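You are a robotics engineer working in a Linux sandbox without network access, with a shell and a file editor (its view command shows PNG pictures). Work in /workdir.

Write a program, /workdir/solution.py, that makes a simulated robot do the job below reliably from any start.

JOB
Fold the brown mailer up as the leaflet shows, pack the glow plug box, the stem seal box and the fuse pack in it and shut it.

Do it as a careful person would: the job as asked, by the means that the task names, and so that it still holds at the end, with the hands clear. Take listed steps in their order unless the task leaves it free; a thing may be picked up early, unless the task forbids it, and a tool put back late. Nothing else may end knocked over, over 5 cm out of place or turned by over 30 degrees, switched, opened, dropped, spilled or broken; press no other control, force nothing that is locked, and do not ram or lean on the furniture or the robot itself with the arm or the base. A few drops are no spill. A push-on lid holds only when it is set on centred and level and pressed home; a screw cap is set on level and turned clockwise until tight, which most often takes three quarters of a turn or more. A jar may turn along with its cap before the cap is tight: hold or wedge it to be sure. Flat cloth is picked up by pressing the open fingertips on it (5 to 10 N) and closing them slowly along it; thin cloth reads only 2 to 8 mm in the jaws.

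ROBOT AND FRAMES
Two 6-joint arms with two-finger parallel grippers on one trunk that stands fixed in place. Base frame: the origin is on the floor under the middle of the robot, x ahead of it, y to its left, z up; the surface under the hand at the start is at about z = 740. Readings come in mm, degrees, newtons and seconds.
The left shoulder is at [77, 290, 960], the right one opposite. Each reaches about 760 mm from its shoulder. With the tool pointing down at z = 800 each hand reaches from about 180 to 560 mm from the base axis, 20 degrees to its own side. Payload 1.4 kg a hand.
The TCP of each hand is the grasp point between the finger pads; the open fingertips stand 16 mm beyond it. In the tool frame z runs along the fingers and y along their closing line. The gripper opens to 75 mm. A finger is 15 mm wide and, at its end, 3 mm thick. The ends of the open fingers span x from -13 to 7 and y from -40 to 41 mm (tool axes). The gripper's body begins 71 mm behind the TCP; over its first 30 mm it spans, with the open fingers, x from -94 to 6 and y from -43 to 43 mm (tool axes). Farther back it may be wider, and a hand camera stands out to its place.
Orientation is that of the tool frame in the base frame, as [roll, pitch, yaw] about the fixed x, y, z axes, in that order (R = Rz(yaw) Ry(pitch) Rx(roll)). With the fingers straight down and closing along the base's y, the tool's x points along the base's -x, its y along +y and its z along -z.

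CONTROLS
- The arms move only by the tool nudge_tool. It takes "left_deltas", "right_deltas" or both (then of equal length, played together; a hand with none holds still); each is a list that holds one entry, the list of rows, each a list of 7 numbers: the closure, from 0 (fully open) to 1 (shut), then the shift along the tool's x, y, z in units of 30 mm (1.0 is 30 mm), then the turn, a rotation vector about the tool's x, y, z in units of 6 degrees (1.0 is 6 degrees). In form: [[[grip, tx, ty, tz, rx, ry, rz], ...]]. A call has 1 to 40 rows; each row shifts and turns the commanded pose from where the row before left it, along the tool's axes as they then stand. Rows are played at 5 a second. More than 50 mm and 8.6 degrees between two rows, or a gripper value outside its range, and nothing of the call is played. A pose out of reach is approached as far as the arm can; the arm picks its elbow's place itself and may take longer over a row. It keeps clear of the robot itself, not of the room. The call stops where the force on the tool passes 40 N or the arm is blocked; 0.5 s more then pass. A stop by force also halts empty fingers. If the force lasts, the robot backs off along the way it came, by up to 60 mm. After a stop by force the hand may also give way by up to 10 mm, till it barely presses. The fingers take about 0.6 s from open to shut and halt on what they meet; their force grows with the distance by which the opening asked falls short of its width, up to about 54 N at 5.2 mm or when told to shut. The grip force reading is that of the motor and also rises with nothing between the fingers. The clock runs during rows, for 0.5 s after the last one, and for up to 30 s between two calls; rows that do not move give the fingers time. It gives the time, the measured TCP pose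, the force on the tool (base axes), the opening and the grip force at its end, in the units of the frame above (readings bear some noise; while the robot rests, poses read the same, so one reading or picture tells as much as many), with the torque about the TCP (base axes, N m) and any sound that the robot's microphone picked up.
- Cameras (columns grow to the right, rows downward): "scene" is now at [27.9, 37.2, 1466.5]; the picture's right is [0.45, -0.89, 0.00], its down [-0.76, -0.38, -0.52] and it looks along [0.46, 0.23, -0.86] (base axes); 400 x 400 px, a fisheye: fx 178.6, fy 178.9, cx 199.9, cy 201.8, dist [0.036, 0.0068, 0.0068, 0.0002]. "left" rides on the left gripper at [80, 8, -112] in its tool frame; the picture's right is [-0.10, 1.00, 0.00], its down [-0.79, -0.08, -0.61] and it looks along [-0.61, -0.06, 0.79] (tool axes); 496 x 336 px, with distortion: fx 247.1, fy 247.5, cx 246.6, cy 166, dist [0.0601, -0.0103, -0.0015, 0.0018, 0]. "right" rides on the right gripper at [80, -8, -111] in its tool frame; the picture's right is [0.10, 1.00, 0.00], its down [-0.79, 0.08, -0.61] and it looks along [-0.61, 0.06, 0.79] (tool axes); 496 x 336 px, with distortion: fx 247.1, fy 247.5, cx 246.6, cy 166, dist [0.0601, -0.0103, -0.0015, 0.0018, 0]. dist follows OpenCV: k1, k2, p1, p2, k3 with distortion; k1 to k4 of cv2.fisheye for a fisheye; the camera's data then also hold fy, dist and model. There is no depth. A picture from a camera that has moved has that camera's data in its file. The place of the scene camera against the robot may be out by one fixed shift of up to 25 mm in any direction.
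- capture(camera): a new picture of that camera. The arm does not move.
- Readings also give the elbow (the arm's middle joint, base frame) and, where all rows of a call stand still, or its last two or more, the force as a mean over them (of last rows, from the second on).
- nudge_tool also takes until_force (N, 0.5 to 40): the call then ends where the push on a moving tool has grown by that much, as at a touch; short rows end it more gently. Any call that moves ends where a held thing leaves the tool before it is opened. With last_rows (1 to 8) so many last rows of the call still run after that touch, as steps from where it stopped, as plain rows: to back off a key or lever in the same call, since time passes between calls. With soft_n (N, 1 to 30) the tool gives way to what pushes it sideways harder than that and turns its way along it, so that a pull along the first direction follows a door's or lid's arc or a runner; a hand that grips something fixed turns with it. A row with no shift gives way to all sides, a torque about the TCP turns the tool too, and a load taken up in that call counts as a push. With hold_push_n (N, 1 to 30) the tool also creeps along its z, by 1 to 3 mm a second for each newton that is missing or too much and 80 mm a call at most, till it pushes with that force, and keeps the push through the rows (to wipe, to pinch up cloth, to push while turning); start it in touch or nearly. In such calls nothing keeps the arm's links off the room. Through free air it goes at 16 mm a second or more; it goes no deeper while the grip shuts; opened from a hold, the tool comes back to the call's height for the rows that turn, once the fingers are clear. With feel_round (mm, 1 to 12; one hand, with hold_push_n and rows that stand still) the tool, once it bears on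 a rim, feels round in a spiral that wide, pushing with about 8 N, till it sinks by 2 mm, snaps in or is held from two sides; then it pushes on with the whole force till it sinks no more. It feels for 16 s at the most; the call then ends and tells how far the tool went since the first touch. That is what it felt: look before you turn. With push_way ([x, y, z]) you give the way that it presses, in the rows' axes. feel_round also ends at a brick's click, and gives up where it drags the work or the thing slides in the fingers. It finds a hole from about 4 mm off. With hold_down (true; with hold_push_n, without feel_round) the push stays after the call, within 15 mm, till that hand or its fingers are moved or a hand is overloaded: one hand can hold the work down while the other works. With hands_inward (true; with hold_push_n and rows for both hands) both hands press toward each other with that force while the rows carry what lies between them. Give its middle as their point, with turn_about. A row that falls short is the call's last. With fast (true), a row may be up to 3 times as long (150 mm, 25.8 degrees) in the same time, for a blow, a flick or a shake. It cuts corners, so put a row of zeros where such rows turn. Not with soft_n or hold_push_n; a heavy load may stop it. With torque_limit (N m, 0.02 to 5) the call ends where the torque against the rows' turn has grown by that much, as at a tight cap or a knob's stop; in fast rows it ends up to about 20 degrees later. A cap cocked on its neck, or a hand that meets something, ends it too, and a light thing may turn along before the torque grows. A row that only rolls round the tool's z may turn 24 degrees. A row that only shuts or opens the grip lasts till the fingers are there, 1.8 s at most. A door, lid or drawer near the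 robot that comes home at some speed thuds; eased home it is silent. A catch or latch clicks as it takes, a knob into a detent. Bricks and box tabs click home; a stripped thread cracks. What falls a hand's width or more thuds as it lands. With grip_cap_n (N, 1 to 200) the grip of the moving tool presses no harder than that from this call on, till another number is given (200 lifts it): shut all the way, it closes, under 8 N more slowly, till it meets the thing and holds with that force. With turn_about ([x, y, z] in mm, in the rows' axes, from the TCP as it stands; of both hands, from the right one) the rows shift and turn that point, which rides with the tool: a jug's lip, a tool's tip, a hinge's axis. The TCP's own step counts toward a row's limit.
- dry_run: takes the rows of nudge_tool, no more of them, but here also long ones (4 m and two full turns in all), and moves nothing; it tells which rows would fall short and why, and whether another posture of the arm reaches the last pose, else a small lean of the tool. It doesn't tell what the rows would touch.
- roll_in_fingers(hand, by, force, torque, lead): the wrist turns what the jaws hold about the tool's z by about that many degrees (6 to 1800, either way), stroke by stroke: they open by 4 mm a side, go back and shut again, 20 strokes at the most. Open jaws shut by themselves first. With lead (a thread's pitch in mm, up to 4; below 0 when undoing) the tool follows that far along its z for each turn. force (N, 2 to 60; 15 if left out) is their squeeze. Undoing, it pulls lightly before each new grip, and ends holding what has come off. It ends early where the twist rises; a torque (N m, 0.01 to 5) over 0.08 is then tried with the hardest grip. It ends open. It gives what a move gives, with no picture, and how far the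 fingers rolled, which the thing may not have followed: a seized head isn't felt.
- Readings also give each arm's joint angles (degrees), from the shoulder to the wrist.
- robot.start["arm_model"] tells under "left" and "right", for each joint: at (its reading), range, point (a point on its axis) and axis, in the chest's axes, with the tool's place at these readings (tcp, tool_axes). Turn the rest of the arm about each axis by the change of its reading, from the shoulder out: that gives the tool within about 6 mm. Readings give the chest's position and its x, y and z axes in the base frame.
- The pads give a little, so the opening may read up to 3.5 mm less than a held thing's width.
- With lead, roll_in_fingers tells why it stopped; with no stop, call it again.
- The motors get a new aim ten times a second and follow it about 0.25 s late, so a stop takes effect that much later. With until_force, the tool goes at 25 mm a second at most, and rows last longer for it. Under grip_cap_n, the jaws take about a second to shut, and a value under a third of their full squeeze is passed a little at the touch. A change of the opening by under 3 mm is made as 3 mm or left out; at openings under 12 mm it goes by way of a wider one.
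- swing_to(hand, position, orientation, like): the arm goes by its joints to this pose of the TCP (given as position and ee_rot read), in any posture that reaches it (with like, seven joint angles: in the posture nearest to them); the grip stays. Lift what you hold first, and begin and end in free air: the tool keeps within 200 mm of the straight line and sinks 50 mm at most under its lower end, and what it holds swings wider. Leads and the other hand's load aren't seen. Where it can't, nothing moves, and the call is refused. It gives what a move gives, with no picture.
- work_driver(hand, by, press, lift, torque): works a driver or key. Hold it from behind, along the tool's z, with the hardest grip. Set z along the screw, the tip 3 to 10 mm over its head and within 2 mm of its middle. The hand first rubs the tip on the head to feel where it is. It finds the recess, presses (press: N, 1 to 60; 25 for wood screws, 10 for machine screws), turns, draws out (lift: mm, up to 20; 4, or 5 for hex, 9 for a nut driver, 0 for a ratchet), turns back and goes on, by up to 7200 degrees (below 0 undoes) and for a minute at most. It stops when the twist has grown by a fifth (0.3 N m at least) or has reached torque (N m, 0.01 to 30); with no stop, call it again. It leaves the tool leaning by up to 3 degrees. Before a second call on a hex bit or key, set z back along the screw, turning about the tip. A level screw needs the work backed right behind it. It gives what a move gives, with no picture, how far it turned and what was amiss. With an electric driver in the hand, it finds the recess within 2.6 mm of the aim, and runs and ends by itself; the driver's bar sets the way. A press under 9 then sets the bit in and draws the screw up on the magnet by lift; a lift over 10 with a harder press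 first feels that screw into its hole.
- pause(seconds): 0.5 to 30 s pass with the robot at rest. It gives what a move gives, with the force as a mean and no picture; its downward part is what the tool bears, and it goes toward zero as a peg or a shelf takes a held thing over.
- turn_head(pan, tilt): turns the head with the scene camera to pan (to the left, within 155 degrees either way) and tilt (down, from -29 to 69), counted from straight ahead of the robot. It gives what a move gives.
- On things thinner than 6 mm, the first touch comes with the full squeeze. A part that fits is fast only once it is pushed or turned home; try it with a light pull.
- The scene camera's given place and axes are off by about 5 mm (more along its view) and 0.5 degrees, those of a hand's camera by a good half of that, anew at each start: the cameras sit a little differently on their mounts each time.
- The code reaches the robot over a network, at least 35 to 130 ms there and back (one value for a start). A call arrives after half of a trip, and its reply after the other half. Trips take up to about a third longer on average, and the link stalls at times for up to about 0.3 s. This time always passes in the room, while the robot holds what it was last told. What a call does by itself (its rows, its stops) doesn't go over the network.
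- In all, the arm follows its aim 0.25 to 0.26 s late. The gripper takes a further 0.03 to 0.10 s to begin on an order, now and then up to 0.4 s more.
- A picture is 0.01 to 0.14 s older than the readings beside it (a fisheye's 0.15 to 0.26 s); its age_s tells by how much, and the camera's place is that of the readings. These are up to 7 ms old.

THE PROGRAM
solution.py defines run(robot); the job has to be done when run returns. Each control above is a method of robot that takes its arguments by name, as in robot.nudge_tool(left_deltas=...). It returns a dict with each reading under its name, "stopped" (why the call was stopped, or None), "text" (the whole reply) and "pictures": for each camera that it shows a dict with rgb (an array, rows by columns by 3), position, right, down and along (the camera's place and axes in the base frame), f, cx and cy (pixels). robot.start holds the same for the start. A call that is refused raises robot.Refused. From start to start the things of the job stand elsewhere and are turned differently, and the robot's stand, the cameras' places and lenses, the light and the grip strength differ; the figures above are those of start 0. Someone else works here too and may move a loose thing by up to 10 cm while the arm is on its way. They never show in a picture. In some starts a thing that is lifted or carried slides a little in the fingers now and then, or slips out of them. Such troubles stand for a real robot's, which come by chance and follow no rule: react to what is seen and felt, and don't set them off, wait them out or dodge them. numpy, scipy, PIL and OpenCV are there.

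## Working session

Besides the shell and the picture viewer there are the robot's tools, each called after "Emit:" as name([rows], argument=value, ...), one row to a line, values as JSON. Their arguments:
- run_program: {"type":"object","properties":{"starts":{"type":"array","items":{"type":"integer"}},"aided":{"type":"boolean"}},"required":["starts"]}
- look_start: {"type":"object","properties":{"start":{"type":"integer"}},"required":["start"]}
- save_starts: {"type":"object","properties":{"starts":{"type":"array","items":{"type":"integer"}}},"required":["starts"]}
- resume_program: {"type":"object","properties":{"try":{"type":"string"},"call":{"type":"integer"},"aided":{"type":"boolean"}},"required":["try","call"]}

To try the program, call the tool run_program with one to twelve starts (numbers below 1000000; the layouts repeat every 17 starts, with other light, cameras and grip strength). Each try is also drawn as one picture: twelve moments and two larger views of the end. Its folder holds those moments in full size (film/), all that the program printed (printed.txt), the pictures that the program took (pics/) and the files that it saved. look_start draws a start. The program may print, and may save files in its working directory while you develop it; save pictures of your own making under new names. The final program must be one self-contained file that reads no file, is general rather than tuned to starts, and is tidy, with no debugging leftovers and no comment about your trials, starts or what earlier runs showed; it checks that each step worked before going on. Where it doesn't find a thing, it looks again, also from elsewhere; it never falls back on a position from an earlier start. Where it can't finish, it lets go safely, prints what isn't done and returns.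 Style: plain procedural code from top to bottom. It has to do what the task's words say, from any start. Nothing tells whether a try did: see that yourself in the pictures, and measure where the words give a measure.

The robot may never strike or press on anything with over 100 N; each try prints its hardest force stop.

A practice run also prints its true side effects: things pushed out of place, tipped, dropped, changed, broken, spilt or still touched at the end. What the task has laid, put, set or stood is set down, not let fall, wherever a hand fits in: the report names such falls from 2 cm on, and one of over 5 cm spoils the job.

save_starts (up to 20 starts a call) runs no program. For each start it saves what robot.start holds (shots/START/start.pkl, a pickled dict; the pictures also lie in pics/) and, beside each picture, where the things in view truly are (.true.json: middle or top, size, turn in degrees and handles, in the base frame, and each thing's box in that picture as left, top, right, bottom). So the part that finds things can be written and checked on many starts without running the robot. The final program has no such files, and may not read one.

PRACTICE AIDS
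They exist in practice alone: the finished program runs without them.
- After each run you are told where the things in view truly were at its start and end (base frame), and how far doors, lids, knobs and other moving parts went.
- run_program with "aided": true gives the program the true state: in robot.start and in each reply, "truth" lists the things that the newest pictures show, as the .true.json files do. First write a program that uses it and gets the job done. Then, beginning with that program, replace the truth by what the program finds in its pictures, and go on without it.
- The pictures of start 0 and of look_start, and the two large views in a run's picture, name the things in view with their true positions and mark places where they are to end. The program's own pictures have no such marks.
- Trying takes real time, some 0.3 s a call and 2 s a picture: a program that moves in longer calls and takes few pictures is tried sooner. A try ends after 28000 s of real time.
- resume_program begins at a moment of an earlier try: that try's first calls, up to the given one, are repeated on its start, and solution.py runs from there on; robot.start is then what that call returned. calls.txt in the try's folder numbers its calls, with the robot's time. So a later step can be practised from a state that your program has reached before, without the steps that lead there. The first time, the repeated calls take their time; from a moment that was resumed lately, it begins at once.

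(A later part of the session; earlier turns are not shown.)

```bash
cd /workdir; ls; ls src dev; wc -l src/*; ls runs | tail -5; ls runs/039_start0 runs/039_start0/pics
```

```text
dev
pics
runs
shots
solution.py
src
start0
tmp
dev:
S.py
build.py
cam.py
chk.py
exp_peel.py
fake.py
fit1.py
fit2.py
fit3.py
fit4.py
fitk.py
kin.py
last.sh
lib0.py
lib1.py
mk.sh
mont.py
t.py
vis.py

src:
10_base.py
20_vision.py
30_steps.py
40_walls.py
50_sides.py
devhead.py
  236 src/10_base.py
  315 src/20_vision.py
   82 src/30_steps.py
  123 src/40_walls.py
   89 src/50_sides.py
   39 src/devhead.py
  884 total
035_start0
036_start0
037_start0
038_start0
039_start0
runs/039_start0:
calls.txt
film
film.png
log.txt
pics
printed.txt
solution.py
view000.pkl
view001.pkl

runs/039_start0/pics:
189_right.json
189_right.png
194_scene.json
194_scene.png
```

```bash
cd /workdir; cat src/10_base.py src/50_sides.py
```

```text
"""Fold a roll-end mailer, pack three small cartons into it and shut it.

Lengths are in mm, angles in degrees, forces in newtons. The box frame has its origin on the
table under the middle of the mailer's bottom, X to the right, Y toward the lid and Z up.
A side is +1 (right) or -1 (left); it names a hand as well as a half of the mailer.
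"""
import cv2
import numpy as np
from scipy.spatial import cKDTree

TABLE = 740.0
HANDS = {-1: "left", 1: "right"}
X, Y, Z = np.eye(3)
TIP = 16.0 * Z
JOINTS = [0, 1, 3, 4, 5, 6]
STIFFNESS = np.array([380.0, 400.0, 400.0, 15.0, 14.0, 10.0])
SAG = np.array([0.0, 0.3, 0.3, 1.6, 0.3, 0.0])
EASY_POSTURE = np.array([10.0, 20.0, 90.0, 50.0, 90.0, 0.0])

# What is known so far: readings, commands, the calibration, the mailer's place and its folds.
now = {}


class GiveUp(Exception):
    """A step cannot be finished."""


# ---------------------------------------------------------------- geometry

def vec(*values):
    return np.array(values, float)


def unit(v):
    return np.asarray(v, float) / np.linalg.norm(v)


def sin(degrees):
    return np.sin(np.radians(degrees))


def cos(degrees):
    return np.cos(np.radians(degrees))


def rot(turn):
    """Rotation matrix of a rotation vector in degrees."""
    return cv2.Rodrigues(np.radians(np.asarray(turn, float)))[0]


def turn_of(matrix):
    """Rotation vector of a rotation matrix, in degrees."""
    return np.degrees(cv2.Rodrigues(np.ascontiguousarray(matrix))[0].ravel())


def aim(pointing, slant):
    """Tool axes from where the fingers point and where their slanted side faces."""
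    z = unit(pointing)
    y = unit(np.cross(slant, z))
    return np.column_stack([np.cross(y, z), y, z])


def box_frame():
    x, y, yaw = now["box"]
    return vec(x, y, TABLE), rot(yaw * Z)


def to_box(point):
    origin, axes = box_frame()
    return (point - origin) @ axes


# ---------------------------------------------------------------- the arms

def arm_chain(side, angles):
    """TCP, tool axes, joint axes and joint points of an arm at these joint angles."""
    model = now["arm_model"][HANDS[side]]
    turned, shift, axes, points = np.eye(3), now["chest"], [], []
    for angle, j in zip(angles, JOINTS):
        axis, point = unit(model["axis"][j]), vec(*model["point"][j])
        axes.append(turned @ axis)
        points.append(turned @ point + shift)
        step = rot(axis * (angle - model["at"][j]))
        shift, turned = turned @ (point - step @ point) + shift, turned @ step
    tool = turned @ np.array(model["tool_axes"]).T
    return turned @ model["tcp"] + shift, tool, np.array(axes), np.array(points)


def arm_angles(side, place, tool, angles=EASY_POSTURE):
    """Joint angles that bring the TCP to a pose."""
    for _ in range(60):
        tcp, axes_now, axes, points = arm_chain(side, angles)
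        miss = np.r_[place - tcp, 200 * np.radians(turn_of(tool @ axes_now.T))]
        if np.linalg.norm(miss) < 0.5:
            break
        slope = np.vstack([np.cross(axes, tcp - points).T, 200 * axes.T])
        step = np.linalg.solve(slope.T @ slope + 25 * np.eye(6), slope.T @ miss)
        angles = angles + np.degrees(step) * min(1, 0.4 / np.abs(step).max())
    return angles


def arm_errors(side, calibration):
    """An arm's share of the calibration: joint offsets, joint gains, camera mount, shoulder shift."""
    return np.split(calibration[:21] if side < 0 else calibration[21:42], [6, 12, 18])


def arm_shift(side, angles, calibration):
    """The rigid motion (turn, shift) from where the hand is read to where it truly is."""
    offsets, gains, _, shift = arm_errors(side, calibration)
    tcp, tool, axes, points = arm_chain(side, angles)
    lever = np.cross(axes, points - tcp - tool @ vec(-20, 0, -110))[:, 2] / 300
    errors = offsets + gains * (angles - EASY_POSTURE) / 60 + SAG * lever
    turned = np.eye(3)
    for axis, point, error in zip(axes, points, errors):
        step = rot(axis * error)
        shift, turned = turned @ (point - step @ point) + shift, turned @ step
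    return turned, shift


def read_pose(side, reading):
    """TCP, tool axes and joint angles as a reading gives them."""
    hand = HANDS[side]
    roll, pitch, yaw = reading[hand + "_ee_rot"]
    tool = rot(yaw * Z) @ rot(pitch * Y) @ rot(roll * X)
    return vec(*reading[hand + "_position"]), tool, vec(*reading[hand + "_joint angles"])[JOINTS]


def tip_of(side, offset=(0, 0, 0)):
    """Where the middle of the fingertips (or a point beside it) now is, in the box frame."""
    tcp, tool, angles = read_pose(side, now["reading"])
    turned, shift = arm_shift(side, angles, now["calibration"])
    return to_box(turned @ (tcp + tool @ (TIP + offset)) + shift)


def opening_of(side):
    return now["reading"][HANDS[side] + "_opening"]


def command_for(side, tip, tool, push, angles):
    """The command that truly brings the fingertips to a pose and lets them push with a force."""
    wanted = tip - tool @ TIP
    place, axes_read = wanted, tool
    for _ in range(2):
        angles = arm_angles(side, place, axes_read, angles)
        turned, shift = arm_shift(side, angles, now["calibration"])
        place, axes_read = (wanted - shift) @ turned, turned.T @ tool
    _, _, axes, points = arm_chain(side, angles)
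    give = np.cross(axes, tip - points) @ push / 1000 / STIFFNESS
    return place + give @ np.cross(axes, place - points), rot(np.degrees(give @ axes)) @ axes_read, angles


def take_stock(side):
    """Go on from where a hand is, as at the start or after a call that ended early."""
    tcp, tool, angles = read_pose(side, now["reading"])
    turned, shift = arm_shift(side, angles, now["calibration"])
    opening = now["goal"][side][2] if side in now["goal"] else opening_of(side)
    now["command"][side] = tcp, tool, angles
    now["goal"][side] = turned @ (tcp + tool @ TIP) + shift, turned @ tool, opening, np.zeros(3)


def pose(tip, tool, opening, push=(0, 0, 0)):
    """A waypoint from fingertip place, tool axes, opening and push, all in the box frame."""
    origin, axes = box_frame()
    return origin + axes @ vec(*tip), axes @ tool, opening, axes @ vec(*push)


def shifted(side, by, opening=None):
    """The hand's last waypoint, shifted along the box's axes and without a push."""
    tip, tool, last_opening, _ = now["goal"][side]
    return tip + box_frame()[1] @ vec(*by), tool, last_opening if opening is None else opening, np.zeros(3)


def between(a, b, share):
    tool = a[1] @ rot(share * turn_of(a[1].T @ b[1]))
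    return a[0] + share * (b[0] - a[0]), tool, b[2], a[3] + share * (b[3] - a[3])


def fine_steps(paths, step, turn):
    """Cut the hands' ways through their waypoints into short steps, as many for each hand."""
    paths = {side: [now["goal"][side]] + (path if isinstance(path, list) else [path])
             for side, path in paths.items()}
    goals = {side: [] for side in paths}
    for leg in range(1, max(map(len, paths.values()))):
        ends = {side: (path[min(leg, len(path)) - 1], path[min(leg, len(path) - 1)]) for side, path in paths.items()}
        count = max(max(np.linalg.norm(b[0] - a[0]) / step, np.linalg.norm(turn_of(a[1].T @ b[1])) / turn,
                        np.linalg.norm(b[3] - a[3]) / 6, 1) for a, b in ends.values())
        count = int(np.ceil(count - 1e-6))
        for side, (a, b) in ends.items():
            goals[side] += [between(a, b, (i + 1) / count) for i in range(count)]
    return goals


def move(paths, step=30.0, turn=7.0, rest=0, **options):
    """Play waypoints for one hand or both, in step with each other. Tells whether all was played."""
    goals = fine_steps(paths, step, turn)
    rows = {side: [] for side in paths}
    for batch in zip(*goals.values()):
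        starts = {side: now["command"][side] for side in paths}
        for side, goal in zip(goals, batch):
            now["goal"][side] = goal
            now["command"][side] = command_for(side, goal[0], goal[1], goal[3], starts[side][2])
        spans = {side: (now["command"][side][0] - start[0], turn_of(start[1].T @ now["command"][side][1]))
                 for side, start in starts.items()}
        parts = int(max(max(np.linalg.norm(s) / 48, np.linalg.norm(t) / 8.4) for s, t in spans.values())) + 1
        for side, (shift, turning) in spans.items():
            grip = float(np.clip(1 - now["goal"][side][2] / 75, 0, 1))
            for part in range(parts):
                axes = starts[side][1] @ rot(turning * part / parts)
                rows[side].append([grip, *(shift @ axes / parts / 30).tolist(), *(turning / parts / 6).tolist()])
    for own in rows.values():
        own += [[own[-1][0]] + [0.0] * 6] * rest
    for first in range(0, max(map(len, rows.values())), 40):
        deltas = {HANDS[side] + "_deltas": [own[first:first + 40]] for side, own in rows.items()}
        now["reading"] = now["robot"].nudge_tool(**deltas, **options)
        if now["reading"]["stopped"] or "short by" in now["reading"]["text"]:
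            report(paths, True)  #dev
            assert not DEV.get("strict", 1)  #dev
            for side in HANDS if now["reading"]["stopped"] else paths:
                take_stock(side)
            return False
    report(paths)  #dev
    return True


def travel(goals):
    """Take hands through free air by turning all joints evenly, which keeps the joints off their ends."""
    paths = {}
    for side, (tip, tool, opening, push) in goals.items():
        stations = np.linspace(now["command"][side][2], arm_angles(side, tip - tool @ TIP, tool), 6)[1:-1]
        poses = [arm_chain(side, angles)[:2] for angles in stations]
        paths[side] = [(tcp + axes @ TIP, axes, opening, push) for tcp, axes in poses] + [goals[side]]
    return move(paths, step=45, rest=1)


def wait(seconds):
    now["reading"] = now["robot"].pause(seconds=seconds)


# ---------------------------------------------------------------- ears and side walls

def front_grip(side, angle, along, clear=0.0):
    """Fingertip place and tool axes for pinching the front wall's top edge near one end."""
    axes, shift = panel_frames({"front": angle})["front"]
    tool = aim(axes @ (-side * sin(28), cos(28), 0), -side * X)
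    return axes @ (side * along, -114, 1.5) + shift - clear * tool[:, 2], tool


def hold_front(side, along):
    """Pinch the front wall and set it upright. That holds the whole mailer."""
    angle = now["folds"]["front"]
    tip, tool = front_grip(side, angle, along, 45)
    travel({side: pose(tip + vec(side * 80, 0, 70), tool, 40)})
    move({side: [pose(tip, tool, 40), pose(*front_grip(side, angle, along), 40)]}, step=12, rest=1)
    move({side: pose(*front_grip(side, angle, along), 0)}, rest=4)
    note("hold", opening_of(side))  #dev
    move({side: pose(*front_grip(side, 90, along), 0)}, turn=4, rest=1)
    now["folds"]["front"] = 88


def release_front(side):
    move({side: backed_off(side, 0, 40)}, rest=3)
    move({side: backed_off(side, 50)}, step=15)
    withdraw(side, (side * 60, 0, 50))


def ear_pusher(side, wall, angle, wall_angle):
    """A waypoint with the shut fingers against the outside of an ear that stands at this angle."""
    way = 1 if wall == "back" else -1
    tip = on_panel((wall + " ear", side), (side * 145, way * 91.5, -4.5), {wall: wall_angle, (wall + " ear", side): angle})
    if wall == "front":
        return pose(tip, leaning(side, 36, -side * X), 0)
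    swing = np.interp(angle, (20, 90, 150), (0, 30, 46))
    tail = cos(swing) * side * X - sin(swing) * Y
    return pose(tip, aim(-sin(47) * tail - cos(47) * Z, cos(swing) * Y + sin(swing) * side * X), 0)


def fold_ear(side, wall):
    """Sweep an ear inward, far enough that it springs back to square."""
    upright = now["folds"][wall]
    start = ear_pusher(side, wall, -24, upright)
    travel({side: (start[0] + box_frame()[1] @ (side * 110, 0, 70), *start[1:])})
    move({side: [(start[0] + box_frame()[1] @ (side * 45, 0, 10), *start[1:]), start]}, step=20)
    move({side: [ear_pusher(side, wall, angle, upright) for angle in range(-10, 100, 12)]}, step=6, rest=1)
    move({side: [ear_pusher(side, wall, angle, upright) for angle in range(110, 171, 12)]}, step=6, rest=3)
    move({side: [ear_pusher(side, wall, angle, upright) for angle in range(150, 50, -15)]}, step=10)
    now["folds"][wall + " ear", side] = 84
    withdraw(side, (side * 80, 0, 50))


def side_tool(side, lean):
    """Tool axes that shut across a side wall, lean out to that side, and keep clear of the lid."""
    axes = rot(-side * lean * -Y) @ rot(22 * X)
    return aim(axes @ -Z, axes @ Y)


def inner_wall_point(side, outer, curl, depth=44):
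    """A point on the outside of the inner side wall, when the side is raised and curled so far."""
    return on_panel(("inner", side), (side * (183 + depth), -8, 0),
                    {("outer", side): outer, ("top", side): curl / 2, ("inner", side): curl / 2})


def roll_side(side, along):
    """Raise a side wall against the ears, roll its inner half over them and press the tabs home."""
    inward, low = -side * X, side_tool(side, 62)
    tip, tool = front_grip(-side, 90, along)
    travel({side: pose((side * 330, -8, 90), low, 0)})
    move({side: pose((side * 275, -8, 16), low, 0), -side: pose(tip + 15 * Z, rot(side * 5 * -Y) @ tool, 0)}, step=20, rest=2)
    move({side: pose((side * 225, -8, 16), low, 0)}, step=12)
    move({side: pose(inner_wall_point(side, 15, 10), low, 0), -side: pose(tip, tool, 0)}, step=8)
    path = [finger(inner_wall_point(side, outer, curl), inward, side_tool(side, lean), opening)
            for outer, curl, lean, opening in [(25, 17, 62, 0), (35, 24, 60, 0), (45, 30, 55, 0), (55, 37, 48, 0),
                                               (65, 44, 40, 0), (75, 51, 30, 0), (85, 58, 20, 0), (92, 66, 12, 0),
                                               (92, 80, 5, 20), (92, 92, 0, 45), (92, 100, 0, 70)]]
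    for k in (0,3,6,8):  #dev
        move({side: path[k:k+3 if k!=6 else 8]}, step=8, rest=1)  #dev
    upright = side_tool(side, 0)
    path = [finger(vec(side * x, -8, z), inward, upright, opening)
            for x, z, opening in [(53, 56, 68), (55, 44, 52), (62, 34, 44), (72, 27, 34), (84, 23, 22), (94, 22, 10), (99, 22, 0)]]
    for p in path:  #dev
        move({side: p}, step=5, rest=2)  #dev
    take_view(side)
    move({side: backed_off(side, 0, 34)}, rest=2)
    move({side: backed_off(side, 80)}, step=15)
    now["folds"].update({("outer", side): 90, ("top", side): 90, ("inner", side): 90})
    withdraw(side, (side * 80, 0, 30))
```

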